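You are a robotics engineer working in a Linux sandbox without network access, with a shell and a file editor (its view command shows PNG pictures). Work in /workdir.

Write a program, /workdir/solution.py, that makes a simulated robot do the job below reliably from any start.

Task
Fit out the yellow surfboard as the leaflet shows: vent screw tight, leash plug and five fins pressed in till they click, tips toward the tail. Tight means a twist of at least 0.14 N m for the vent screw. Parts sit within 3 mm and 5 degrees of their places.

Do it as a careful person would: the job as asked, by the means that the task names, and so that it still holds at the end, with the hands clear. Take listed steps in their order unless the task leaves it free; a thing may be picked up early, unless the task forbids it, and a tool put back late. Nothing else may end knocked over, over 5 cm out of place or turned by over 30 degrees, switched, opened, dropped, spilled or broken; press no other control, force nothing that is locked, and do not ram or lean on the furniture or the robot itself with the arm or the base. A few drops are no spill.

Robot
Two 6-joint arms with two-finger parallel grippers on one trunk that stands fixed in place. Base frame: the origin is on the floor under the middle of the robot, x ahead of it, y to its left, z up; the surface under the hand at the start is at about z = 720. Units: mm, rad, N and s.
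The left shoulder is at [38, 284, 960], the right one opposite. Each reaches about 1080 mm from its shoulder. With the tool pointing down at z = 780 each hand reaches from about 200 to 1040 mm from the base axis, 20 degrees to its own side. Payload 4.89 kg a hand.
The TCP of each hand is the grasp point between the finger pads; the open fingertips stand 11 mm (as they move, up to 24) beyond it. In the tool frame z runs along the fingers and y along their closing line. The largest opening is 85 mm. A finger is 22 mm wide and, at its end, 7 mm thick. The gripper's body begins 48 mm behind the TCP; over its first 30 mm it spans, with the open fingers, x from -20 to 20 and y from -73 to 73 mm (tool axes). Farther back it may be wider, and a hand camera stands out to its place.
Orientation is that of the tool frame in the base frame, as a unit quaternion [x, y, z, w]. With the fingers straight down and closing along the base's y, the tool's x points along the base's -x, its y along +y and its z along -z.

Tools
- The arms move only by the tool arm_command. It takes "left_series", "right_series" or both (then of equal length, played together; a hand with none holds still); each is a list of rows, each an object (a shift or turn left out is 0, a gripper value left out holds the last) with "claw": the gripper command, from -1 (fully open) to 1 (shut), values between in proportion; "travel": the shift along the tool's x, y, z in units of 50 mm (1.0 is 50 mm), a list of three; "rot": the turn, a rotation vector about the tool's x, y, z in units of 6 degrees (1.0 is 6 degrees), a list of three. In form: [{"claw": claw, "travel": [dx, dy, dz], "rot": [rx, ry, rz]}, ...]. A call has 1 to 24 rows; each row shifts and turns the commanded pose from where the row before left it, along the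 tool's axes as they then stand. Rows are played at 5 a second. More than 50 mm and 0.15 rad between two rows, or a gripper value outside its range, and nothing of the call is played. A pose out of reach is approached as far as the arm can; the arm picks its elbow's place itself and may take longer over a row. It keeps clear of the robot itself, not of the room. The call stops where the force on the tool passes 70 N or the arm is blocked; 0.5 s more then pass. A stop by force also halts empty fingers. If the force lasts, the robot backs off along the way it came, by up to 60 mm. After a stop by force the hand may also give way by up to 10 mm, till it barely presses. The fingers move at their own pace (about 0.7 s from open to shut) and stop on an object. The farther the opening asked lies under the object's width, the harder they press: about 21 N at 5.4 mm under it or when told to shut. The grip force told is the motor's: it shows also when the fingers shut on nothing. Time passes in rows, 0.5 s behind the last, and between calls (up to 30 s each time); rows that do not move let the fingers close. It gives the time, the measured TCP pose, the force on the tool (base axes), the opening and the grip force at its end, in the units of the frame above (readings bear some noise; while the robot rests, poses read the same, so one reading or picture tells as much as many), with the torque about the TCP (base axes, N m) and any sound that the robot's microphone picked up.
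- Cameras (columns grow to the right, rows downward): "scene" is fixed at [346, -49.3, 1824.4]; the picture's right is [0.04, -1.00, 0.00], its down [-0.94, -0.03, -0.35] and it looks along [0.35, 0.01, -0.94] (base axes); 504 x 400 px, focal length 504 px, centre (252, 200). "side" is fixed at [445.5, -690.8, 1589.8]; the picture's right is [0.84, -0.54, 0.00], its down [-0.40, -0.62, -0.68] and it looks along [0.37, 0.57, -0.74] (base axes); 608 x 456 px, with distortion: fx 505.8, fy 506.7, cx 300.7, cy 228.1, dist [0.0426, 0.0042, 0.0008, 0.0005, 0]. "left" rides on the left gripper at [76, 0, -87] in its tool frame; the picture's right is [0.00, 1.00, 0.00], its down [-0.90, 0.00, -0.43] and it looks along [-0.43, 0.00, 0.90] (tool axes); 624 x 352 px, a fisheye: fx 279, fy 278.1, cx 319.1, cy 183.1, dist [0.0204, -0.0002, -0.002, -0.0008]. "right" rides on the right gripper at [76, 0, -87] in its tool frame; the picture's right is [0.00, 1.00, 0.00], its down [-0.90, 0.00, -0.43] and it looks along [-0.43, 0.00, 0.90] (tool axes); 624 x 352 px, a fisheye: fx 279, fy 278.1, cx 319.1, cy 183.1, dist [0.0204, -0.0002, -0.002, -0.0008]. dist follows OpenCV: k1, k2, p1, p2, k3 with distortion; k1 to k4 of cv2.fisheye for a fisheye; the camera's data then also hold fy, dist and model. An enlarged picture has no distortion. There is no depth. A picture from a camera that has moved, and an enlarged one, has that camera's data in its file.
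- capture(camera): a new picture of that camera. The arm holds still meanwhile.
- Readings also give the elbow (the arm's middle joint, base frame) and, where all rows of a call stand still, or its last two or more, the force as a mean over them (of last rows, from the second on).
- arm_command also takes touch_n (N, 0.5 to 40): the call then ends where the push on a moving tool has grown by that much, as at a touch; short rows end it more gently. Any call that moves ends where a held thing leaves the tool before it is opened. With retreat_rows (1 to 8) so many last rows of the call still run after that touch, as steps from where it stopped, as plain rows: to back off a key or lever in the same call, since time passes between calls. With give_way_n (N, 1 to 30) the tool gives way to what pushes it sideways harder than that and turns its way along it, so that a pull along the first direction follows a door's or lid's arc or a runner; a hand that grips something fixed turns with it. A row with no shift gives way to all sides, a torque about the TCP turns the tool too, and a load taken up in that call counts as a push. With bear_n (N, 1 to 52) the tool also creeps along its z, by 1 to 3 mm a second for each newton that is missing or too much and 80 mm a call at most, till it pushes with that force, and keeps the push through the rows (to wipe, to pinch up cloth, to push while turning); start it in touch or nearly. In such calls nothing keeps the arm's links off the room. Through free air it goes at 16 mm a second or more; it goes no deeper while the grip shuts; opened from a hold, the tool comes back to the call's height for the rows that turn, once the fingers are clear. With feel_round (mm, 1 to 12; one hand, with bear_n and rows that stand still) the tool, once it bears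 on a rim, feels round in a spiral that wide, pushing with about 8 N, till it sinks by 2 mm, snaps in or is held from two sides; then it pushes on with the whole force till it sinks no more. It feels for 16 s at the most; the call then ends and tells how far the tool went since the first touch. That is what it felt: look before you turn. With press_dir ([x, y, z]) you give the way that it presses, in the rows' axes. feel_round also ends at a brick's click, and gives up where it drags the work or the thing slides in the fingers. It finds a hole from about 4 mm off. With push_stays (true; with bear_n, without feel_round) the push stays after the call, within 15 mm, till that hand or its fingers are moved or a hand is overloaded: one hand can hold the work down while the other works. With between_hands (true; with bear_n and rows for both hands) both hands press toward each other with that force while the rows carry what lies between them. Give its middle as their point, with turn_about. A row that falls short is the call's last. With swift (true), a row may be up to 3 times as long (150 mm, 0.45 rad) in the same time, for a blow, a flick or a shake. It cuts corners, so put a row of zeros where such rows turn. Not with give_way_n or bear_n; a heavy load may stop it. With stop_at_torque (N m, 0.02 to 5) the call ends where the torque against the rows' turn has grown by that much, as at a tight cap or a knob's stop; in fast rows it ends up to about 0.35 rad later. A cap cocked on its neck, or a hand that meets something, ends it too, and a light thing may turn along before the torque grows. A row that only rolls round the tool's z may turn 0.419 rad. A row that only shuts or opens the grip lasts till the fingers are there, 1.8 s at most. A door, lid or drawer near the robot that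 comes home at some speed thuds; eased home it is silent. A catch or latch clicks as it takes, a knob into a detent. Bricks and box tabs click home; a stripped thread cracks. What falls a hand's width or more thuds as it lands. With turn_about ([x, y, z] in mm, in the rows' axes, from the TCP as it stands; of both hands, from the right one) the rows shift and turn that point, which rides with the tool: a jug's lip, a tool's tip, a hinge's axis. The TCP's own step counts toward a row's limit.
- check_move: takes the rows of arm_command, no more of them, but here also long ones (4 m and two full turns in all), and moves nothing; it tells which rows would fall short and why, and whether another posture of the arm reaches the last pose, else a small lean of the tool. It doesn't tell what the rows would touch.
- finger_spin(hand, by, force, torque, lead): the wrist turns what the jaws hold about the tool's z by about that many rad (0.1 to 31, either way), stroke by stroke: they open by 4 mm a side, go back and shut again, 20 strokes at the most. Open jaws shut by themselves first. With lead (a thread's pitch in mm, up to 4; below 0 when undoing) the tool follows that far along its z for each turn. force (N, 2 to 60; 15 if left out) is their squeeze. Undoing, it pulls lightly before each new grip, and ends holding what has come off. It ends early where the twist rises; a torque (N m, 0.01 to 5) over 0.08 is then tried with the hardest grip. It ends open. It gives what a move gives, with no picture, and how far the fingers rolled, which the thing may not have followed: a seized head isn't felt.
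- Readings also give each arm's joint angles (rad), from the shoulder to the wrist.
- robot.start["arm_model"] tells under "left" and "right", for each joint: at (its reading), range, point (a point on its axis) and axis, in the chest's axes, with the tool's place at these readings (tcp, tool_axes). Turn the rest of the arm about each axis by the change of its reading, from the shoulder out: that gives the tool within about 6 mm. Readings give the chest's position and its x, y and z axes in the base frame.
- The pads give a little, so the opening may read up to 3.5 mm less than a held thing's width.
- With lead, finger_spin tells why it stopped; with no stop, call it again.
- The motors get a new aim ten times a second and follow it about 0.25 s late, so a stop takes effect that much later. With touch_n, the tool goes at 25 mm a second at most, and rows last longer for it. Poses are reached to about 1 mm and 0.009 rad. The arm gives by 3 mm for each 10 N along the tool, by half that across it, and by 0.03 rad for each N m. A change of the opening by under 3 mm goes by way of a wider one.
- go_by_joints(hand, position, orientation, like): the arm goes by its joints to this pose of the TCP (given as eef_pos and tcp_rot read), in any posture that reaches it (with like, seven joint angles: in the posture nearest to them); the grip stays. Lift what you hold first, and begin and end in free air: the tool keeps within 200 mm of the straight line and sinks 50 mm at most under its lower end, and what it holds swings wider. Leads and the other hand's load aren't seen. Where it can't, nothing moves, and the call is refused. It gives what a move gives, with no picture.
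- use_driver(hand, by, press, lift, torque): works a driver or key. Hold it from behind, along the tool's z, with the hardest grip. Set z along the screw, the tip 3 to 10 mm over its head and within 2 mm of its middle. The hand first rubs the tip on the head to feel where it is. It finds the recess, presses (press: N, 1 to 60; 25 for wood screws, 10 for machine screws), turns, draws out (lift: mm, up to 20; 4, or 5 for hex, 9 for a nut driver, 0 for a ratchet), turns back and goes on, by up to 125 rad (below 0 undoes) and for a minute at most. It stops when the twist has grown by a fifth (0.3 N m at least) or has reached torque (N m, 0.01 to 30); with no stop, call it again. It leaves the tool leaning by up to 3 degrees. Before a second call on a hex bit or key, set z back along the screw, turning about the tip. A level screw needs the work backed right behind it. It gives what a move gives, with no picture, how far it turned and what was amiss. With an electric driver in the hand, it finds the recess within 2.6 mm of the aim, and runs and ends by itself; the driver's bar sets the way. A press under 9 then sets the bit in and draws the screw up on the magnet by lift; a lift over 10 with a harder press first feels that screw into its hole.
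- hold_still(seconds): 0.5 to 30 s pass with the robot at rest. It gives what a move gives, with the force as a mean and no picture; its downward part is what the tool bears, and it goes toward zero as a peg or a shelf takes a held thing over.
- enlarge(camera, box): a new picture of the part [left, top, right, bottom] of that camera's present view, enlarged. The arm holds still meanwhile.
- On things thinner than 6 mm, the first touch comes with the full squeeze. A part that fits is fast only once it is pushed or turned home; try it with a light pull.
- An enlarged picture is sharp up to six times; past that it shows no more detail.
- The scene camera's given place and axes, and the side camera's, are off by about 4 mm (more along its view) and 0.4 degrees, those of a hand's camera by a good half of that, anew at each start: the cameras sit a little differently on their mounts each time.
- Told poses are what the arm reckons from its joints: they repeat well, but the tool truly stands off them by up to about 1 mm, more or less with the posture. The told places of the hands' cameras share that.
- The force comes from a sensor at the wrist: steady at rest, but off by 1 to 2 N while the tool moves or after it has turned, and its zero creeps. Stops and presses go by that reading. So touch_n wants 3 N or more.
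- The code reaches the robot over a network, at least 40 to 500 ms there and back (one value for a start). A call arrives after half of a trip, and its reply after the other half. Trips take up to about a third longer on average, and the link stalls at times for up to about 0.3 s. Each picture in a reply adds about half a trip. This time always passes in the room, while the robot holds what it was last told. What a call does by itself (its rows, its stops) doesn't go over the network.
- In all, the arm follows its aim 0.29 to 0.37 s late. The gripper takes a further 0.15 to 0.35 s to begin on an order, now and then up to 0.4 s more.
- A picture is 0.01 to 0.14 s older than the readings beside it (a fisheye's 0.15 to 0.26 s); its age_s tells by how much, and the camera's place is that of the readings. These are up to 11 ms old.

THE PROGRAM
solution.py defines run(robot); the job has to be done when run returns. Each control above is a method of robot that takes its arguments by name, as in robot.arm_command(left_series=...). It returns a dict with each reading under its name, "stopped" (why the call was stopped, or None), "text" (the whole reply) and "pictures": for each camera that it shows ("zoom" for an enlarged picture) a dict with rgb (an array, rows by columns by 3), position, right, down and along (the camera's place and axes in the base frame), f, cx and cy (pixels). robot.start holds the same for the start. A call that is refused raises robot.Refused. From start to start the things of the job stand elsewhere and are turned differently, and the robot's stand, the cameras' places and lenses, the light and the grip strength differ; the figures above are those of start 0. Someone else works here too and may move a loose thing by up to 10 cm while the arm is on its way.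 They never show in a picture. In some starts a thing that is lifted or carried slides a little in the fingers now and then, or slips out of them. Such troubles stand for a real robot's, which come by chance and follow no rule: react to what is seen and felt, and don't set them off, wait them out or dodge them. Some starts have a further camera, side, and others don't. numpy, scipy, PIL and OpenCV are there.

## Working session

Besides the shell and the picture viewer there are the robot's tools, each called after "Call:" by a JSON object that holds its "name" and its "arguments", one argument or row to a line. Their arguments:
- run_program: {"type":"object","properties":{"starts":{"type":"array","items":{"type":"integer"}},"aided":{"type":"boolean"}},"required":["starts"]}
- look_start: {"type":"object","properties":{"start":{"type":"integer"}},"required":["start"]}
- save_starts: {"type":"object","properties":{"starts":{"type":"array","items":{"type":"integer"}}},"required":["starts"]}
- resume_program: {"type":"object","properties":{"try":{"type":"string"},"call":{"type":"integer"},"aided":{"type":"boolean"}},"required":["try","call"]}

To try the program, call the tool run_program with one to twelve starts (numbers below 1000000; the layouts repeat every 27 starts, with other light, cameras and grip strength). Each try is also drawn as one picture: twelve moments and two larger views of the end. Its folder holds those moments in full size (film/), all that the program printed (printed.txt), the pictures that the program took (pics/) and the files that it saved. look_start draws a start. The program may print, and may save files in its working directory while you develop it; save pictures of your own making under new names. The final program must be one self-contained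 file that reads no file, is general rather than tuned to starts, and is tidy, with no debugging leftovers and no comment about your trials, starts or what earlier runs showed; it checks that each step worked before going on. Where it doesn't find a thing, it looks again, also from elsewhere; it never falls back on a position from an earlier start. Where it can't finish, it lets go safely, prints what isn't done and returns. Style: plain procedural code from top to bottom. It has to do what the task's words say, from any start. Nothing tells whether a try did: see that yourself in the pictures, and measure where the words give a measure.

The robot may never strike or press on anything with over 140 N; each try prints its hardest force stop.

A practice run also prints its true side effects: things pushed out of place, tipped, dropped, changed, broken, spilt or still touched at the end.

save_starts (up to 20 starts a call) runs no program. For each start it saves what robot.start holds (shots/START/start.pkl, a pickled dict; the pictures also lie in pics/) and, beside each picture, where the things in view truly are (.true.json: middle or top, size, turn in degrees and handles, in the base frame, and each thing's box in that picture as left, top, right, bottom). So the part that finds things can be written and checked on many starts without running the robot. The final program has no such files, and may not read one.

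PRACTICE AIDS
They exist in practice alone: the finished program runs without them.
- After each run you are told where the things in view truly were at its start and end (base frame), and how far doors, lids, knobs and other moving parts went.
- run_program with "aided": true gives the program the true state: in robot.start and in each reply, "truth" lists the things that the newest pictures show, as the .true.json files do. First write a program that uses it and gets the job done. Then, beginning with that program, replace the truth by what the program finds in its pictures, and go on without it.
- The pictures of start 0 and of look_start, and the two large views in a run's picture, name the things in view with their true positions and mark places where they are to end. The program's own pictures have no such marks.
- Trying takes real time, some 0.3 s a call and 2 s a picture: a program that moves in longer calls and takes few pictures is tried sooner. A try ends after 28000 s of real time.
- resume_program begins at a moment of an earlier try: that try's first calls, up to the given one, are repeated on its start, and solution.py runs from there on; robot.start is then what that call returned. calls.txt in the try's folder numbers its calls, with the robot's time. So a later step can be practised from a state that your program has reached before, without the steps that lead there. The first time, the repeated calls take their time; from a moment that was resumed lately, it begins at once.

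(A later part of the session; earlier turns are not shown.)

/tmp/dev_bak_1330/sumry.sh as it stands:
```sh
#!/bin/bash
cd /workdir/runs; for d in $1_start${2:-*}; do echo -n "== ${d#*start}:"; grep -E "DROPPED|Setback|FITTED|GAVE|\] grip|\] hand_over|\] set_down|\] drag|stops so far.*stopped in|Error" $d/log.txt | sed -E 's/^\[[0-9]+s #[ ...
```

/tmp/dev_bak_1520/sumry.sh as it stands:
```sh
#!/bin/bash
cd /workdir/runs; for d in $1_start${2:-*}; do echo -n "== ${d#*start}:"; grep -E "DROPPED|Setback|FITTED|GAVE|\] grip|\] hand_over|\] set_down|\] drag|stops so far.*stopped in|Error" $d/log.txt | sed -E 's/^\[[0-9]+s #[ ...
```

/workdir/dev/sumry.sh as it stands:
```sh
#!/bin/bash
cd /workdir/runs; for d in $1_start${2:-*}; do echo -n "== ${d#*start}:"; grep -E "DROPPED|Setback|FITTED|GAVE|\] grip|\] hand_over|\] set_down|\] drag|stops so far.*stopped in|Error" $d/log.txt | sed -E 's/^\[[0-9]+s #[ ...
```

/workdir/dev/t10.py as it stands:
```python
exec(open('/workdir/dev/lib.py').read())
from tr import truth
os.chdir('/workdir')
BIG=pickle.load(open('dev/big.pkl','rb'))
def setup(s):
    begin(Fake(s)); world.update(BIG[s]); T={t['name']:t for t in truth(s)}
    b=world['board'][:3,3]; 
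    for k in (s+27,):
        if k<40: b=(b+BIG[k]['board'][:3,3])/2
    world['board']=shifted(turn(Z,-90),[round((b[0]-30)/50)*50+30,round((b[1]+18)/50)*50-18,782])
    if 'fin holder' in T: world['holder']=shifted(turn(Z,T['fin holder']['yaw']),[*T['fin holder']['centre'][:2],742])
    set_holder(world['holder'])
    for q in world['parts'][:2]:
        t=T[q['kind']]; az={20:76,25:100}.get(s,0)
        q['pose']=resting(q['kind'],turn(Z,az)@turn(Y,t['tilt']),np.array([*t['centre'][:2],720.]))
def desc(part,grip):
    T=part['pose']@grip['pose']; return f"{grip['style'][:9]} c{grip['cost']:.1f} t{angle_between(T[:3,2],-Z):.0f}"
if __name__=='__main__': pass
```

```bash
cd /workdir/dev; cat p2_shapes.py p3_fit.py
```

```text
# ---------------------------------------------------------------- shapes of the things
# Board frame: origin in the leash socket on the deck, x toward the tail, z up.
# Part frames: origin on the face that seats on the deck, z up; x toward a fin's tip or along the plug's bar.

TABLE_Z, HOLDER_TOP, DECK_Z = 720.0, 742.0, 782.0
TAB_DEPTH = 14.0
FINS = {"small fin": (52.0, 60.0), "medium fin": (72.0, 85.0), "large fin": (90.0, 102.0)}  # tab length, height
ROUNDS = {"vent screw": (13.7, 14.0, 4.7, 11.0), "leash plug": (16.0, 12.0, 9.0, 13.0)}  # head r, h; shank r, length
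RIMS = {"vent screw": ((13.4, 13.4), (3.9, -11)), "leash plug": ((11, 12), (7.4, -13))}  # r, z of the rims on both ends
STEPS = [("vent screw", -238, 0), ("leash plug", 0, 0), ("small fin", -83, 0), ("medium fin", -113, 98),
         ("medium fin", -113, -98), ("large fin", -238, 145), ("large fin", -238, -145)]
HOLDER_SLOTS = [("small fin", -100), ("medium fin", -50), ("medium fin", 0), ("large fin", 50), ("large fin", 100)]
HOLDER_SIZE, HOLDER_SLOT_X = (190.0, 250.0), -25.0
BOARD_RAIL = [(31, 102), (10, 122), (-30, 137), (-110, 158), (-200, 176), (-300, 193), (-540, 212), (-1200, 212)]
BOARD_OUTLINE = np.array([[x, y, 0] for x, y in BOARD_RAIL] + [[x, -y, 0] for x, y in BOARD_RAIL[::-1]], float)
# Height, leading edge and trailing edge of a blade, as shares of its height and of its root's length.
BLADE = np.array([[0, -0.003, 1.005], [0.1, 0.007, 0.931], [0.2, 0.033, 0.874], [0.3, 0.076, 0.837],
                  [0.4, 0.135, 0.828], [0.5, 0.208, 0.837], [0.6, 0.302, 0.87], [0.7, 0.418, 0.923],
                  [0.8, 0.56, 0.99], [0.88, 0.70, 1.05], [0.94, 0.84, 1.088], [1, 1.08, 1.108]])


def ring(radius, z, count=32):
    angles = np.linspace(0, 2 * np.pi, count, endpoint=False)
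    return np.stack([radius * np.cos(angles), radius * np.sin(angles), np.full(count, float(z))], 1)


def plate(length, width, z):
    return np.array([[x * length / 2, y * width / 2, z] for x, y in ((1, 1), (-1, 1), (-1, -1), (1, -1))], float)


def sheet(ups, acrosses):
    """Points on the leaning leaflet, so far up from and so far along its lower edge."""
    return np.array([[0.454 * up, across, 0.891 * up] for up in ups for across in acrosses])


def blade_edges(kind, z):
    """x of the leading and of the trailing edge at this height over the root."""
    tab, height = FINS[kind]
    return [(np.interp(z / height, BLADE[:, 0], BLADE[:, k]) - 0.5) * (tab + 11) for k in (1, 2)]


def fin_area(kind, spacing):
    """Evenly spread points on a fin's middle plane, and its area."""
    tab, height = FINS[kind]
    xs, zs = np.meshgrid(np.arange(-tab, tab, spacing), np.arange(spacing / 2 - TAB_DEPTH, height, spacing))
    front, rear = blade_edges(kind, zs)
    inside = np.where(zs > 0, (xs > front) & (xs < rear), np.abs(xs) < tab / 2)
    return np.stack([xs, 0 * xs, zs], -1)[inside], inside.sum() * spacing ** 2


def depth_of(kind):
    """How far a part reaches into its socket."""
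    return TAB_DEPTH if kind in FINS else ROUNDS[kind][3]


def make_shape(kind):
    """A part as a list of convex pieces, each given by its corners."""
    if kind in FINS:
        tab, height = FINS[kind]
        sections = []
        for share in BLADE[:, 0]:
            front, rear = blade_edges(kind, share * height)
            sections.append(np.array([[front + along * (rear - front), side * wide * (3.5 - 1.5 * share), share * height]
                                      for along, wide in ((0, 0.1), (0.08, 0.7), (0.35, 1), (1, 0.1)) for side in (1, -1)]))
        foot = np.vstack([plate(tab, 7, 0), plate(tab, 7, 1.2 - TAB_DEPTH), plate(tab - 2.4, 4.6, -TAB_DEPTH)])
        return [foot] + [np.vstack(pair) for pair in zip(sections, sections[1:])]
    radius, height, shank, length = ROUNDS[kind]
    if kind == "vent screw":
        return [np.vstack([ring(radius - 0.8, 0), ring(radius, 1), ring(radius, height - 1), ring(radius - 0.8, height)]),
                np.vstack([ring(shank, 0), ring(shank, 2 - length), ring(3.9, -length)])]
    return [np.vstack([ring(radius, 0), ring(radius, height - 2), ring(radius - 0.6, height - 0.6), ring(radius - 2, height)]),
            np.vstack([ring(shank, 0), ring(shank, 2 - length), ring(shank - 1.6, -length)])]


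def make_flange(kind):
    if kind in FINS:
        return plate(FINS[kind][0] + 16.7, 23.9, 0)
    return ring(12.2 if kind == "vent screw" else 16.15, 0)


SHAPES = {kind: make_shape(kind) for kind in (*FINS, *ROUNDS)}
STRAP = [plate(50, 44, 2) + [-379, y, 0] for y in range(-200, 201, 40)]
FLANGES = [make_flange(kind) + [x, y, 0] for kind, x, y in STEPS]


def seat(step, hand=None):
    """Where the part of a step belongs, as that hand reckons it."""
    _, x, y = STEPS[step]
    return world["board_by"].get(hand, world["board"]) @ make_pose([x, y, 0])


# ---------------------------------------------------------------- shape of the robot, as balls (x, y, z, radius)

def fingertip(width):
    """How far the fingertips stand beyond the TCP at this opening."""
    return np.sqrt(57 ** 2 - (width / 2 - 6.2) ** 2) - 33


def bar(start, end, radius, spacing=1.3):
    count = int(np.ceil(np.linalg.norm(np.subtract(end, start)) / (spacing * radius))) + 1
    return np.column_stack([np.linspace(start, end, count), np.full(count, float(radius))])


@lru_cache(maxsize=None)
def hand_balls(width):
    """The hand in its tool frame; the fourth number of a ball is its radius."""
    half, tip = width / 2, fingertip(width)
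    knuckle = np.interp(width, [0, 20, 45, 85], [-68, -72, -79, -92])
    bars = [bar([0, 0, -112], [0, 0, -150], 41), bar([0, -20, -84], [0, 20, -84], 24), bar([0, -12, -63], [0, 12, -63], 17),
            bar([-40, 0, -95], [-40, 0, -110], 21), bar([40, 0, -120], [70, 0, -105], 10), bar([85, 0, -100], [85, 0, -100], 23)]
    for side in (1, -1):
        for x in (-7.5, 0, 7.5):
            bars.append(bar([x, side * (half + 3.5), tip - 3.5], [x, side * (half + 3.5), tip - 36], 3.5, 1.6))
        for x in (-3, 3):
            bars.append(bar([x, side * (half + 8.5), tip - 11], [x, side * (half + 8.5), tip - 38], 5))
        for x in (-7, 7):
            bars.append(bar([x, side * (half + 9), tip - 45], [x, side * (half + 23), tip - 48], 8.5))
            bars.append(bar([x * 1.6, side * (half + 8), tip - 52], [x * 1.6, side * 15, -72], 8))
        bars.append(bar([0, side * (half + 25), tip - 50], [0, side * 63, knuckle], 10))
    return np.vstack(bars)


def placed(pose, balls):
    return np.column_stack([apply(pose, balls[:, :3]), balls[:, 3]])


def arm_balls(corners):
    """Upper arm, forearm and wrist between the arm's corner points."""
    _, shoulder_end, elbow, wrist_start, wrist_bend, centre, flange = corners
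    aside, ahead, along = unit(wrist_bend - wrist_start), unit(centre - wrist_bend), unit(flange - centre)
    return np.vstack([bar(corners[0], shoulder_end, 65), bar(shoulder_end, elbow, 70), bar(elbow, wrist_start, 50, 1),
                      bar(wrist_start - 20 * aside, wrist_bend, 50), bar(wrist_bend - 20 * ahead, centre, 50),
                      bar(centre - 20 * along, flange - 25 * along, 50)])


def hand_now(hand):
    return placed(tool_pose(hand), hand_balls(round(gap(hand))))


# ---------------------------------------------------------------- fitting shapes to pictures

PLAIN = 0.8
TINTS = {"vent screw": [1.5, -1, -0.5], "leash plug": [0, 0, 0], "small fin": [-1.3, 1.3, 0], "medium fin": [1.3, -1.3, 0],
         "large fin": [-0.7, 0, 0.7]}


def ramp(values, low, high):
    return np.clip((values - low) / (high - low), 0, 1)


def log_colours(view):
    return np.log(cv2.GaussianBlur(view["rgb"].astype(np.float32), (0, 0), 0.8) + 5)


def evidence(view, kind):
    """A picture that is about 1 on things of this colour and 0 beside them; for pale things, their brightness."""
    logs = log_colours(view)
    red, blue = logs[..., 0] - logs[..., 1], logs[..., 2] - logs[..., 1]
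    orange, yellow = ramp(-blue / np.maximum(red, 0.1), 0.6, 0.9), ramp(-blue - 2.4 * red, 0, 0.15)
    return np.float32({"board": ramp(-blue, 0.45, 0.75) * yellow,
                       "holder": ramp(red, 0.12, 0.24) * ramp(-blue, 0.2, 0.4) * (1 - yellow),
                       "vent screw": ramp(red, 0.27, 0.62) * orange,
                       "small fin": ramp(-red, 0, 0.3) * ramp(-blue, 0, 0.25),
                       "medium fin": ramp(red, 0.35, 0.75) * (1 - orange),
                       "large fin": ramp(blue - red, 0.15, 0.55) * ramp(blue, 0, 0.2)}.get(kind, 2 * logs.min(axis=2)))


def contrast(view, kind):
    """Three layers in which any edge shows, and a fourth that is higher on this thing than beside it."""
    logs = log_colours(view)
    if kind == "socket":
        yellow = np.exp(logs) @ [1, 1, -2]
        return np.float32(np.dstack([0 * logs, -yellow / max(np.percentile(yellow, 90), 40)]))
    return np.float32(np.dstack([logs * (1.45 if kind == "leash plug" else PLAIN), logs @ TINTS[kind]]))


def sample(image, pixels):
    pixels = np.float32(pixels)
    flat = pixels.reshape(len(pixels), -1, 2)
    values = cv2.remap(image, flat[..., 0], flat[..., 1], cv2.INTER_LINEAR, borderMode=cv2.BORDER_REPLICATE)
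    return values.reshape(pixels.shape[:-1] + image.shape[2:])


def pixel_size(view, point):
    return np.linalg.norm(point - view["pose"][:3, 3]) / view["f"]


def in_picture(view, pixels, border=4):
    height, width = view["rgb"].shape[:2]
    inside = (pixels > border).all(-1) & (pixels < [width - 1 - border, height - 1 - border]).all(-1)
    if view.get("model") == "fisheye":
        inside &= np.linalg.norm(pixels - [view["cx"], view["cy"]], axis=-1) < 1.05 * view["f"]
    return inside


def draw_pieces(view, pieces, pose, mask):
    for piece in pieces:
        corners = np.clip(project(view, apply(pose, piece)), -3000, 3000)
        cv2.fillConvexPoly(mask, cv2.convexHull(np.int32(np.round(corners * 8))), 1, shift=3)
    return mask


def blank(view):
    return np.zeros(view["rgb"].shape[:2], np.uint8)


def draw_balls(view, balls, mask, margin=1.5):
    ahead = balls[(balls[:, :3] - view["pose"][:3, 3]) @ view["pose"][:3, 2] > balls[:, 3] + 10]
    pixels = project(view, ahead[:, :3])
    rims = project(view, ahead[:, :3] + (ahead[:, 3:] + margin) * view["pose"][:3, 0])
    for pixel, radius in zip(np.clip(pixels, -3000, 3000), np.linalg.norm(rims - pixels, axis=1)):
        cv2.circle(mask, (int(pixel[0]), int(pixel[1])), int(min(radius, 2000)) + 1, 1, -1)
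    return mask


def aimed(view, kind, pieces=None, hidden=None, covers=()):
    """A view together with the thing looked for in it, which cannot show in the hidden mask or under the covers."""
    return dict(view, kind=kind, pieces=SHAPES[kind] if pieces is None else pieces, contrast=contrast(view, kind),
                hidden=blank(view) if hidden is None else hidden, covers=covers)


def tops():
    """The deck and the holder's top, each as its pose and its outline."""
    return [(world["board"], BOARD_OUTLINE), (world["holder"], plate(*HOLDER_SIZE, 0))]


def under(covers, eye, points):
    """Which points these flat, convex covers hide from the eye."""
    hidden = np.zeros(len(points), bool)
    for pose, corners in covers:
        local, local_eye = apply(inverse(pose), points), apply(inverse(pose), eye)
        crossing = local + (local_eye - local) * local[:, 2:] / np.minimum(local[:, 2:] - local_eye[2], -1)
        inward = np.cross(Z, np.roll(corners, -1, 0) - corners)
        hidden |= (local[:, 2] < -1.5) & (crossing @ inward.T > (corners * inward).sum(1)).all(1)
    return hidden


def outline(view, pose, spacing):
    """Points on a thing's outline, in its own frame, and the outward directions there in the picture."""
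    gap_px = max(2.0, spacing / pixel_size(view, pose[:3, 3]))
    points, normals = [], []
    for piece in view["pieces"]:
        pixels = project(view, apply(pose, piece))
        hull = cv2.convexHull(np.float32(pixels), returnPoints=False)[:, 0]
        hull = np.append(hull, hull[0])
        sides = np.diff(pixels[hull], axis=0)
        run = np.append(0, np.cumsum(np.linalg.norm(sides, axis=1)))
        at = np.arange(0.5, min(max(run[-1] / gap_px, 1), 500)) * gap_px
        points.append(np.stack([np.interp(at, run, piece[hull, k]) for k in range(3)], 1))
        normals.append(unit(sides[np.searchsorted(run[:-1], at) - 1][:, ::-1] * [1, -1]))
    points, normals = np.vstack(points), np.vstack(normals)
    beyond = project(view, apply(pose, points)) + 2.5 * normals
    free = sample(draw_pieces(view, view["pieces"], pose, blank(view)), beyond) == 0
    return points[free], normals[free]


def crease(view, pose, spacing):
    """The rim on whichever end of a round part faces the camera."""
    eye = apply(inverse(pose), view["pose"][:3, 3])
    radius, z = RIMS[view["kind"]][int(eye[2] < 0)]
    points = ring(radius, z, int(2 * np.pi * radius / spacing))
    if abs(unit(eye)[2]) < 0.25:
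        points = points[:0]
    tangents = project(view, apply(pose, points + 0.02 * np.cross(Z, points))) - project(view, apply(pose, points))
    return points, unit(tangents[:, ::-1] * [1, -1])


def edges_of(view, pose, spacing=2.0):
    """The points of a thing's edges that this view can show, their normals, and which of them lie on the outline."""
    points, normals = outline(view, pose, spacing)
    count = len(points)
    if view["kind"] in ROUNDS:
        points, normals = (np.vstack(pair) for pair in zip((points, normals), crease(view, pose, spacing)))
    places, shown = apply(pose, points), np.zeros(0, bool)
    if len(points):
        pixels = project(view, places)
        shown = in_picture(view, pixels) & (sample(view["hidden"], pixels) == 0) & ~under(view["covers"], view["pose"][:3, 3], places)
    return points[shown], normals[shown], np.flatnonzero(shown) < count


def telling(view, pose):
    """How much a view counts: little where it sees a fin edge-on."""
    return 0.1 + abs(unit(view["pose"][:3, 3] - pose[:3, 3]) @ pose[:3, 1]) if view["kind"] in FINS else 1.0


def strength(drop, outer):
    """How much like an edge a drop in the contrast layers is; on the outline the thing's own tint has to drop too."""
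    return np.linalg.norm(drop[..., :3], axis=-1) + outer * drop[..., 3]


def match_edges(view, pose, reach):
    """Looks across the outline for the real edge. Gives points, normals, the pixels found, and which count."""
    points, normals, outer = edges_of(view, pose)
    if not len(points):
        return points, normals, normals, np.zeros(0, bool)
    reach_px = max(1.5, reach / pixel_size(view, pose[:3, 3]))
    offsets = np.arange(-np.ceil(reach_px) - 2, np.ceil(reach_px) + 2.1, 0.5)
    pixels = project(view, apply(pose, points))
    across = pixels[:, None] + offsets[:, None] * normals[:, None]
    along = normals[:, None, ::-1] * [1, -1]
    profile = sum(sample(view["contrast"], across + k * along) for k in (-1.5, 0, 1.5)) / 3
    drop = strength(profile[:, :-6] - profile[:, 6:], outer[:, None])
    offsets = offsets[3:-3]
    peak = np.zeros_like(drop)
    peak[:, 1:-1] = drop[:, 1:-1] * ((drop[:, 1:-1] >= drop[:, :-2]) & (drop[:, 1:-1] > drop[:, 2:]))
    best = np.clip((np.minimum(peak, 0.5) * (1 - 0.6 * (offsets / offsets[-1]) ** 2)).argmax(1), 1, len(offsets) - 2)
    index = np.arange(len(points))
    before, top, after = (drop[index, best + k] for k in (-1, 0, 1))
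    found = offsets[best] + np.clip(0.25 * (before - after) / np.minimum(before - 2 * top + after, -1e-4), -0.5, 0.5)
    return points, normals, pixels + found[:, None] * normals, peak[index, best] > 0.11


def misfit(view, pose, match):
    """Distances in mm from the outline to the edges that were found."""
    points, normals, found, good = match
    return ((project(view, apply(pose, points[good])) - found[good]) * normals[good]).sum(1) * pixel_size(view, pose[:3, 3])


def support(views, pose):
    """The share of the outline in view that has an edge right under it."""
    hits, count = 0, 0
    for view in views:
        tolerance = max(0.6, 1.2 * pixel_size(view, pose[:3, 3]))
        match = match_edges(view, pose, 1.5 * tolerance)
        hits += telling(view, pose) * np.sum(np.abs(misfit(view, pose, match)) < tolerance)
        count += telling(view, pose) * (len(match[0]) + 3)
    return hits / count


def robust_steps(errors, step, noise):
    """Gauss-Newton steps that make the errors small, discount outliers and keep the step itself near unit size."""
    for _ in range(3):
        now = errors(step)
        slope = np.array([(errors(step + probe) - now) / 1e-3 for probe in 1e-3 * np.eye(len(step))])
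        weight = 0.3 / (noise ** 2 + now ** 2)
        step = step - np.linalg.solve((slope * weight) @ slope.T + np.eye(len(step)), slope @ (weight * now) + step)
    return step


def refine(views, pose, freedom, reach, axes=None):
    """Draws a pose onto the edges. freedom tells how far it may be off along and about the axes (mm, degrees)."""
    def moved(step):
        return nudged(axes, step * scale) @ within

    def errors(step):
        now = moved(step)
        return np.concatenate([misfit(view, now, match) for view, match in zip(views, matches)])

    axes = pose if axes is None else axes
    within, scale = inverse(axes) @ pose, np.array(freedom, float) * np.repeat([1, np.pi / 180], 3)
    step = np.zeros(6)
    for reach_now in np.geomspace(reach, 0.7, 6):
        matches = [match_edges(view, moved(step), reach_now) for view in views]
        step = robust_steps(errors, step, max(0.3, reach_now / 3))
    return moved(step)


def best_fit(views, guesses, freedom, reach, axes=None, enough=1.0):
    """The share of the outline that the best of the refined guesses explains, and that pose."""
    best = 0.0, None
    for guess in guesses:
        pose = refine(views, guess, freedom, reach, axes)
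        best = max(best, (support(views, pose), pose), key=lambda fit: fit[0])
        if best[0] > enough:
            break
    return best


def scan(views, poses, shifts, grain):
    """Scores the outline of each pose under all these shifts. Gives each pose at its best shift, the best first."""
    slopes = []
    for view in views:
        blur = max(1.0, 1.5 * grain / pixel_size(view, poses[0][:3, 3]))
        soft = cv2.GaussianBlur(view["contrast"], (0, 0), blur)
        slopes.append([np.float32(np.gradient(soft, axis=axis) * 2.5 * blur) for axis in (1, 0)])
    results = []
    for pose in poses:
        total, count = np.zeros(len(shifts)), 0
        for view, (by_column, by_row) in zip(views, slopes):
            points, normals, outer = edges_of(view, pose, 4 * grain)
            if len(points):
                moves = project(view, shifts + pose[:3, 3]) - project(view, pose[:3, 3])
                pixels = project(view, apply(pose, points)) + moves[:, None]
                du, dv = sample(by_column, pixels), sample(by_row, pixels)
                across = du * normals[:, :1] + dv * normals[:, 1:]
                along = dv * normals[:, :1] - du * normals[:, 1:]
                total += telling(view, pose) * np.clip((strength(-across, outer) - np.linalg.norm(along, axis=-1)) / 0.35, 0, 1).sum(1)
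                count += telling(view, pose) * len(points)
        results.append((total.max() / max(count, 10), shifted(pose, shifts[total.argmax()])))
    return [pose for _, pose in sorted(results, key=lambda result: -result[0])]


def bar_angle(view, pose):
    """By how many degrees the bar in the plug's cup is turned from the pose's x axis."""
    xs, ys = np.meshgrid(np.arange(-8, 8.1, 0.2), np.arange(-8, 8.1, 0.2))
    cup = sample(np.float32(view["rgb"]).mean(2), project(view, apply(pose, np.stack([xs, ys, 7 + 0 * xs], -1))))
    by_y, by_x = np.gradient(cv2.GaussianBlur(cup, (0, 0), 1.5))
    slopes = (by_x + 1j * by_y)[np.hypot(xs, ys) < 6]
    return np.degrees(np.angle(-np.sum(slopes ** 2))) / 2
```

```bash
cd /workdir/dev; grep -n "def enter" mock.py; sed -i -E 's/def enter\(robot, ?hand, ?part, ?socket\)/def enter(robot,hand,part,socket,clicks)/' mock.py; (timeout 500 python3 mock.py 8 6 > /tmp/m1.txt 2>&1 &) ; timeout 500 python3 mock.py 20 9 2>&1 | tail -5 | cut -c1-300; sleep 20; tail -5 /tmp/m1.txt | cut -c1-300
```

```text
39:def enter(robot,hand,part,socket): move(robot,hand,[shifted(socket,3*Z*(part['kind'] in ROUNDS))@part['grip']['pose']])
20 OK 327s cpu40 L:axial c0.1 | R:lean 120 c1.6 L:axial c0.1 | L: c1.3 | L: c1.0 | R: c1.2 | L: c1.1 | R: c0.6 (route l 37 4s watch) |
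9 OK 334s cpu39 R:lean 180 c1.2 L:axial c0.1 !arms 2 grasp | R:lean 30  c1.2 L:axial c0.1 | L: c1.3 | L: c1.0 | L: c1.1 | L: c1.4 | R: c0.6 |
8 OK 299s cpu32 R:lean 15  c1.1 L:axial c0.1 | R:axial c0.1 | L: c1.3 | L: c0.9 | L: c1.1 | L: c0.8 | L: c0.7 |
6 OK 290s cpu44 L:axial c0.1 | R:axial c0.1 | L: c1.3 | L: c0.9 | R: c1.2 | R: c1.7 L: c1.1 | R: c0.9 |
```

```bash
cd /workdir/dev; ./mk log; mkdir -p /tmp/dev_bak_1640; cp p*.py /tmp/dev_bak_1640
```

```text
2163 solution.py
```

Call:
{"name": "run_program", "arguments": {
  "starts": [144,145,146,147,148,149,150,151,152,153,154,155]
}}

```text
start 144: the program ran to its end; ended at 724 s after 245 calls; force stops 0; side effects: none; picture: runs/028_start144/film.png
truly, at the start (base frame, mm): large fin middle [895.0, -135.0, 786.0], turned -69.0 degrees; large fin middle [848.0, -153.0, 786.0], turned -69.0 degrees; medium fin middle [801.0, -171.0, 777.0], turned -69.0 degrees; medium fin middle [755.0, -189.0, 777.0], turned -69.0 degrees; small fin middle [708.0, -206.0, 765.0], turned -69.0 degrees; leash plug middle [1023.0, -187.0, 732.0], turned 176.0 degrees; vent screw middle [617.0, -199.0, 732.0], turned -180.0 degrees; fin holder middle [809.0, -190.0, 731.0], turned -69.0 degrees
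truly, at the end (base frame, mm): large fin middle [685.0, 215.0, 826.0], turned -90.0 degrees; large fin middle [975.0, 215.0, 826.0], turned -90.0 degrees; medium fin middle [732.0, 91.0, 818.0], turned -90.0 degrees; medium fin middle [928.0, 91.0, 818.0], turned -90.0 degrees; small fin middle [830.0, 62.0, 805.0], turned -91.0 degrees; leash plug middle [830.0, -18.0, 781.0], turned 90.0 degrees; vent screw middle [830.0, 220.0, 783.0], turned -50.0 degrees
RESULT [1, 1, 1, 1, 1, 1, 1] real 1112

start 145: the program ran to its end; ended at 709 s after 234 calls; force stops 0; side effects: none; picture: runs/028_start145/film.png
truly, at the start (base frame, mm): large fin middle [858.0, -203.0, 786.0], turned -106.0 degrees; large fin middle [810.0, -189.0, 786.0], turned -106.0 degrees; medium fin middle [763.0, -175.0, 777.0], turned -106.0 degrees; medium fin middle [715.0, -161.0, 777.0], turned -106.0 degrees; small fin middle [667.0, -146.0, 765.0], turned -106.0 degrees; leash plug middle [884.0, 15.0, 732.0], turned -27.0 degrees; vent screw middle [620.0, -318.0, 732.0], turned 158.0 degrees; fin holder middle [757.0, -195.0, 731.0], turned -106.0 degrees
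truly, at the end (base frame, mm): large fin middle [585.0, 265.0, 826.0], turned -90.0 degrees; large fin middle [875.0, 265.0, 826.0], turned -90.0 degrees; medium fin middle [632.0, 141.0, 818.0], turned -90.0 degrees; medium fin middle [828.0, 141.0, 818.0], turned -90.0 degrees; small fin middle [730.0, 112.0, 805.0], turned -90.0 degrees; leash plug middle [730.0, 32.0, 781.0], turned -90.0 degrees; vent screw middle [730.0, 270.0, 783.0], turned 130.0 degrees
RESULT [1, 1, 1, 1, 1, 1, 1] real 1133

start 146: the program ran to its end; ended at 702 s after 237 calls; force stops 0; side effects: none; picture: runs/028_start146/film.png
truly, at the start (base frame, mm): large fin middle [847.0, -90.0, 786.0], turned -74.0 degrees; large fin middle [799.0, -104.0, 786.0], turned -74.0 degrees; medium fin middle [750.0, -116.0, 777.0], turned -74.0 degrees; medium fin middle [702.0, -130.0, 777.0], turned -74.0 degrees; small fin middle [654.0, -143.0, 765.0], turned -74.0 degrees; leash plug middle [655.0, -345.0, 732.0], turned 42.0 degrees; vent screw middle [970.0, -119.0, 732.0], turned -52.0 degrees; fin holder middle [756.0, -136.0, 731.0], turned -74.0 degrees
truly, at the end (base frame, mm): large fin middle [635.0, 265.0, 826.0], turned -90.0 degrees; large fin middle [925.0, 265.0, 826.0], turned -90.0 degrees; medium fin middle [682.0, 141.0, 818.0], turned -90.0 degrees; medium fin middle [878.0, 141.0, 818.0], turned -90.0 degrees; small fin middle [780.0, 112.0, 805.0], turned -90.0 degrees; leash plug middle [780.0, 32.0, 781.0], turned -89.0 degrees; vent screw middle [780.0, 270.0, 783.0], turned 20.0 degrees
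RESULT [1, 1, 1, 1, 1, 1, 1] real 1096

start 147: the program ran to its end; ended at 673 s after 214 calls; force stops 0; side effects: none; picture: runs/028_start147/film.png
truly, at the start (base frame, mm): large fin middle [834.0, -242.0, 786.0], turned -75.0 degrees; large fin middle [786.0, -255.0, 786.0], turned -75.0 degrees; medium fin middle [738.0, -267.0, 777.0], turned -75.0 degrees; medium fin middle [690.0, -280.0, 777.0], turned -75.0 degrees; small fin middle [641.0, -292.0, 765.0], turned -75.0 degrees; leash plug middle [915.0, -254.0, 732.0], turned 87.0 degrees; vent screw middle [768.0, -121.0, 732.0], turned 70.0 degrees; fin holder middle [743.0, -287.0, 731.0], turned -75.0 degrees
truly, at the end (base frame, mm): large fin middle [635.0, 165.0, 826.0], turned -90.0 degrees; large fin middle [925.0, 165.0, 826.0], turned -90.0 degrees; medium fin middle [682.0, 41.0, 818.0], turned -90.0 degrees; medium fin middle [878.0, 41.0, 818.0], turned -90.0 degrees; small fin middle [780.0, 12.0, 805.0], turned -91.0 degrees; leash plug middle [780.0, -68.0, 780.0], turned 88.0 degrees; vent screw middle [780.0, 170.0, 783.0], turned 169.0 degrees
RESULT [1, 1, 1, 1, 1, 1, 1] real 1030

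start 148: the program ran to its end; ended at 740 s after 242 calls; force stops 0; side effects: none; picture: runs/028_start148/film.png
truly, at the start (base frame, mm): large fin middle [893.0, -210.0, 786.0], turned -87.0 degrees; large fin middle [843.0, -212.0, 786.0], turned -87.0 degrees; medium fin middle [793.0, -214.0, 777.0], turned -87.0 degrees; medium fin middle [743.0, -216.0, 777.0], turned -87.0 degrees; small fin middle [693.0, -217.0, 765.0], turned -87.0 degrees; leash plug middle [946.0, -76.0, 732.0], turned 111.0 degrees; vent screw middle [613.0, -55.0, 732.0], turned -164.0 degrees; fin holder middle [794.0, -234.0, 731.0], turned -87.0 degrees
truly, at the end (base frame, mm): large fin middle [635.0, 215.0, 826.0], turned -90.0 degrees; large fin middle [925.0, 215.0, 826.0], turned -90.0 degrees; medium fin middle [682.0, 91.0, 818.0], turned -90.0 degrees; medium fin middle [878.0, 91.0, 818.0], turned -90.0 degrees; small fin middle [780.0, 62.0, 805.0], turned -89.0 degrees; leash plug middle [780.0, -18.0, 781.0], turned 90.0 degrees; vent screw middle [780.0, 220.0, 783.0], turned 11.0 degrees
RESULT [1, 1, 1, 1, 1, 1, 1] real 1114

start 149: the program ran to its end; ended at 736 s after 253 calls; force stops 0; side effects: none; picture: runs/028_start149/film.png
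truly, at the start (base frame, mm): large fin middle [804.0, -87.0, 786.0], turned -85.0 degrees; large fin middle [754.0, -91.0, 786.0], turned -85.0 degrees; medium fin middle [704.0, -94.0, 777.0], turned -85.0 degrees; medium fin middle [655.0, -98.0, 777.0], turned -85.0 degrees; small fin middle [605.0, -102.0, 765.0], turned -85.0 degrees; leash plug middle [882.0, -143.0, 732.0], turned -10.0 degrees; vent screw middle [764.0, -272.0, 732.0], turned 166.0 degrees; fin holder middle [706.0, -115.0, 731.0], turned -85.0 degrees
truly, at the end (base frame, mm): large fin middle [635.0, 265.0, 826.0], turned -90.0 degrees; large fin middle [925.0, 265.0, 826.0], turned -90.0 degrees; medium fin middle [682.0, 141.0, 818.0], turned -90.0 degrees; medium fin middle [878.0, 141.0, 818.0], turned -90.0 degrees; small fin middle [780.0, 112.0, 805.0], turned -90.0 degrees; leash plug middle [780.0, 32.0, 780.0], turned -90.0 degrees; vent screw middle [780.0, 270.0, 783.0], turned 113.0 degrees
RESULT [1, 1, 1, 1, 1, 1, 1] real 1185

start 150: the program ran to its end; ended at 672 s after 230 calls; force stops 0; side effects: none; picture: runs/028_start150/film.png
truly, at the start (base frame, mm): large fin middle [858.0, -63.0, 786.0], turned -94.0 degrees; large fin middle [808.0, -59.0, 786.0], turned -94.0 degrees; medium fin middle [758.0, -54.0, 777.0], turned -94.0 degrees; medium fin middle [709.0, -50.0, 777.0], turned -94.0 degrees; small fin middle [659.0, -46.0, 765.0], turned -94.0 degrees; leash plug middle [744.0, -244.0, 732.0], turned 61.0 degrees; vent screw middle [938.0, -170.0, 732.0], turned 158.0 degrees; fin holder middle [757.0, -75.0, 731.0], turned -94.0 degrees
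truly, at the end (base frame, mm): large fin middle [585.0, 315.0, 826.0], turned -90.0 degrees; large fin middle [875.0, 315.0, 826.0], turned -90.0 degrees; medium fin middle [632.0, 191.0, 818.0], turned -90.0 degrees; medium fin middle [828.0, 191.0, 818.0], turned -90.0 degrees; small fin middle [730.0, 162.0, 805.0], turned -90.0 degrees; leash plug middle [730.0, 82.0, 781.0], turned 88.0 degrees; vent screw middle [730.0, 320.0, 783.0], turned -102.0 degrees; wind scoop middle [651.0, -849.0, 775.0], turned 90.0 degrees
RESULT [1, 1, 1, 1, 1, 1, 1] real 1105

start 151: the program ran to its end; ended at 694 s after 216 calls; force stops 0; side effects: none; picture: runs/028_start151/film.png
truly, at the start (base frame, mm): large fin middle [898.0, -139.0, 786.0], turned -103.0 degrees; large fin middle [849.0, -128.0, 786.0], turned -103.0 degrees; medium fin middle [800.0, -117.0, 777.0], turned -103.0 degrees; medium fin middle [751.0, -106.0, 777.0], turned -103.0 degrees; small fin middle [703.0, -94.0, 765.0], turned -103.0 degrees; leash plug middle [618.0, -7.0, 732.0], turned 75.0 degrees; vent screw middle [884.0, 41.0, 732.0], turned -163.0 degrees; fin holder middle [796.0, -137.0, 731.0], turned -103.0 degrees
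truly, at the end (base frame, mm): large fin middle [585.0, 315.0, 826.0], turned -90.0 degrees; large fin middle [875.0, 315.0, 826.0], turned -90.0 degrees; medium fin middle [632.0, 191.0, 818.0], turned -90.0 degrees; medium fin middle [828.0, 191.0, 818.0], turned -90.0 degrees; small fin middle [730.0, 162.0, 805.0], turned -90.0 degrees; leash plug middle [730.0, 82.0, 781.0], turned 90.0 degrees; vent screw middle [730.0, 320.0, 783.0], turned -75.0 degrees; wind scoop middle [651.0, -849.0, 775.0], turned 90.0 degrees
RESULT [1, 1, 1, 1, 1, 1, 1] real 1047

start 152: the program ran to its end; ended at 701 s after 229 calls; force stops 0; side effects: none; picture: runs/028_start152/film.png
truly, at the start (base frame, mm): large fin middle [826.0, -109.0, 786.0], turned -93.0 degrees; large fin middle [777.0, -107.0, 786.0], turned -93.0 degrees; medium fin middle [727.0, -103.0, 777.0], turned -93.0 degrees; medium fin middle [677.0, -101.0, 777.0], turned -93.0 degrees; small fin middle [627.0, -97.0, 765.0], turned -93.0 degrees; leash plug middle [706.0, -276.0, 732.0], turned 86.0 degrees; vent screw middle [851.0, -284.0, 732.0], turned 175.0 degrees; fin holder middle [726.0, -124.0, 731.0], turned -93.0 degrees
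truly, at the end (base frame, mm): large fin middle [635.0, 265.0, 826.0], turned -90.0 degrees; large fin middle [925.0, 265.0, 826.0], turned -90.0 degrees; medium fin middle [682.0, 141.0, 818.0], turned -90.0 degrees; medium fin middle [878.0, 141.0, 818.0], turned -90.0 degrees; small fin middle [780.0, 112.0, 805.0], turned -90.0 degrees; leash plug middle [780.0, 32.0, 780.0], turned 90.0 degrees; vent screw middle [780.0, 270.0, 783.0], turned 87.0 degrees
RESULT [1, 1, 1, 1, 1, 1, 1] real 1045

start 153: the program ran to its end; ended at 714 s after 234 calls; force stops 0; side effects: none; picture: runs/028_start153/film.png
truly, at the start (base frame, mm): large fin middle [963.0, -157.0, 786.0], turned -110.0 degrees; large fin middle [916.0, -139.0, 786.0], turned -110.0 degrees; medium fin middle [870.0, -121.0, 777.0], turned -110.0 degrees; medium fin middle [823.0, -104.0, 777.0], turned -110.0 degrees; small fin middle [776.0, -85.0, 765.0], turned -110.0 degrees; leash plug middle [590.0, 32.0, 732.0], turned -9.0 degrees; vent screw middle [609.0, -133.0, 732.0], turned 142.0 degrees; fin holder middle [862.0, -140.0, 731.0], turned -110.0 degrees
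truly, at the end (base frame, mm): large fin middle [635.0, 265.0, 826.0], turned -90.0 degrees; large fin middle [925.0, 265.0, 826.0], turned -90.0 degrees; medium fin middle [682.0, 141.0, 818.0], turned -91.0 degrees; medium fin middle [878.0, 141.0, 818.0], turned -90.0 degrees; small fin middle [780.0, 112.0, 805.0], turned -90.0 degrees; leash plug middle [780.0, 32.0, 780.0], turned -90.0 degrees; vent screw middle [780.0, 270.0, 783.0], turned -136.0 degrees
RESULT [1, 1, 1, 1, 1, 1, 1] real 1071

start 154: the program ran to its end; ended at 728 s after 249 calls; force stops 0; side effects: none; picture: runs/028_start154/film.png
truly, at the start (base frame, mm): large fin middle [870.0, -180.0, 786.0], turned -90.0 degrees; large fin middle [820.0, -180.0, 786.0], turned -90.0 degrees; medium fin middle [770.0, -179.0, 777.0], turned -90.0 degrees; medium fin middle [720.0, -179.0, 777.0], turned -90.0 degrees; small fin middle [670.0, -178.0, 765.0], turned -90.0 degrees; leash plug middle [775.0, -72.0, 732.0], turned 8.0 degrees; vent screw middle [601.0, -219.0, 732.0], turned 126.0 degrees; fin holder middle [770.0, -200.0, 731.0], turned -90.0 degrees
truly, at the end (base frame, mm): large fin middle [635.0, 215.0, 826.0], turned -90.0 degrees; large fin middle [925.0, 215.0, 826.0], turned -90.0 degrees; medium fin middle [682.0, 91.0, 818.0], turned -90.0 degrees; medium fin middle [878.0, 91.0, 818.0], turned -90.0 degrees; small fin middle [780.0, 62.0, 805.0], turned -90.0 degrees; leash plug middle [780.0, -18.0, 781.0], turned 90.0 degrees; vent screw middle [780.0, 220.0, 783.0], turned -111.0 degrees
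RESULT [1, 1, 1, 1, 1, 1, 1] real 1180

start 155: the program ran to its end; ended at 837 s after 292 calls; force stops 0; side effects: none; picture: runs/028_start155/film.png
truly, at the start (base frame, mm): large fin middle [920.0, -180.0, 786.0], turned -90.0 degrees; large fin middle [870.0, -180.0, 786.0], turned -90.0 degrees; medium fin middle [820.0, -179.0, 777.0], turned -90.0 degrees; medium fin middle [770.0, -179.0, 777.0], turned -90.0 degrees; small fin middle [720.0, -178.0, 765.0], turned -90.0 degrees; leash plug middle [833.0, -82.0, 736.0], turned -14.0 degrees; vent screw middle [655.0, -49.0, 732.0], turned 129.0 degrees; fin holder middle [820.0, -200.0, 731.0], turned -90.0 degrees
truly, at the end (base frame, mm): large fin middle [685.0, 215.0, 826.0], turned -90.0 degrees; large fin middle [975.0, 215.0, 826.0], turned -90.0 degrees; medium fin middle [732.0, 91.0, 818.0], turned -90.0 degrees; medium fin middle [928.0, 91.0, 818.0], turned -90.0 degrees; small fin middle [830.0, 62.0, 805.0], turned -90.0 degrees; leash plug middle [830.0, -18.0, 780.0], turned 90.0 degrees; vent screw middle [830.0, 220.0, 783.0], turned -80.0 degrees
RESULT [1, 1, 1, 1, 1, 1, 1] real 1299
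```

```bash
cd /workdir/dev; ./sumry.sh 028; grep -h "Not done\|fitted out" ../runs/028_start*/log.txt | sort | uniq -c; python3 t29.py 028 2>&1 | tail -25 | cut -c1-200
```

```text
== 144: R lean 180 -1 4 0 w27 HO =0 R lean 30 -1 7 0 w32 SD L =1 L =2 L =3 L =4 L =5 R =6
== 145: R lean 180 -1 4 0 w27 HO =0 L =1 L =2 L =3 L =4 L =5 R =6
== 146: R lean 15 -1 7 0 w27 SD L =0 R =1 L =2 L =3 L =4 L =5 L =6
== 147: L =0 R =1 L =2 L =3 L =4 L =5 R !no clear way for L hand. =6
== 148: L =0 R lean 15 -1 7 0 w32 SD L =1 L =2 L =3 R =4 L =5 R =6
== 149: R SD L =0 R =1 L =2 L =3 L =4 2x L =5 L =6
== 150: R lean 180 1 4 0 w27 HO =0 R =1 L =2 L =3 L =4 L =5 L =6
== 151: L =0 R =1 L =2 L =3 L =4 L =5 R =6
== 152: R SD L =0 R =1 L =2 L =3 L =4 L =5 R =6
== 153: L =0 R =1 L =2 L =3 R =4 R HO =5 R =6
== 154: L =0 R =1 L =2 L LOST R edges w75 HO =3 L =4 L =5 R =6
== 155: L =0 R lean 60 -1 4 -7 w32 SD R =1 L =2 L =3 R =4 L LOST L edges w53 HO !cannot be made out in fingers. HO !cannot be made out in fingers. 2x HO =5 R =6
     12 The board is fitted out.
('plug', 1, 'l') n 3 feel 0 noclick 0 aim [ 0.07 -0.03] end [ 0.   -0.27] [0.14 0.17] seen [-0.17 -0.07 -0.73] [0.12 0.05 0.09]
('plug', 1, 'r') n 9 feel 0 noclick 0 aim [0.06 0.19] end [0.23 0.3 ] [0.27 0.24] seen [ 0.08  0.29 -0.98] [0.14 0.19 0.19]
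('small', 2, 'l') n 12 feel 1 noclick 0 aim [0.11 0.57] end [0.09 0.27] [0.27 0.15] seen [ 0.22  0.41 -0.07] [0.14 0.08 0.17]
('med', 3, 'l') n 12 feel 3 noclick 0 aim [-0.    0.57] end [-0.17  0.29] [0.55 0.28] seen [-0.01  0.38 -0.17] [0.4  0.19 0.25]
('med', 4, 'l') n 9 feel 1 noclick 0 aim [0.12 0.56] end [-0.07  0.01] [0.46 0.36] seen [-0.11  0.3  -0.09] [0.33 0.16 0.18]
('med', 4, 'r') n 3 feel 0 noclick 0 aim [-0.03  0.1 ] end [0.03 0.07] [0.4  0.31] seen [-0.33  0.4   0.03] [0.05 0.16 0.26]
('large', 5, 'l') n 13 feel 5 noclick 1 aim [-0.17  0.44] end [-0.08  0.65] [0.52 0.35] seen [-0.12  0.38 -0.3 ] [0.4  0.12 0.17]
('large', 6, 'l') n 3 feel 2 noclick 0 aim [0.17 0.83] end [-0.2   0.27] [0.93 0.58] seen [ 0.2   0.33 -0.67] [0.22 0.09 0.31]
('large', 6, 'r') n 9 feel 7 noclick 0 aim [0.12 0.71] end [0.52 0.89] [0.93 0.55] seen [ 0.21  0.66 -0.53] [0.42 0.18 0.61]
028_start149 5 l [ 0.2  0.1 17.2] [0.6 1.1 5.2]
plug [(7, 2), (8, 8), (9, 2)]
    touch 12 aim [0.06 0.13] [0.22 0.29] end [0.17 0.16]
small [(0, 10), (1, 1), (12, 1)]
    touch 1 aim [-0.3  1.1] [0. 0.] end [-0.1  0.4]
    clean 11 aim [0.15 0.53] [0.22 0.31] end [0.11 0.25]
med [(0, 15), (1, 3), (2, 2), (7, 1), (13, 2), (14, 1)]
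    touch 4 aim [-0.07  0.73] [0.15 0.37] end [-0.7   0.05]
    clean 20 aim [0.07 0.46] [0.26 0.31] end [0.02 0.18]
large [(-1, 1), (0, 9), (1, 1), (5, 1), (12, 5), (13, 5), (14, 2), (16, 1)]
    touch 13 aim [0.1  0.59] [0.33 0.37] end [0.17 0.84]
    clean 12 aim [-0.16  0.58] [0.33 0.28] end [0.09 0.52]
```

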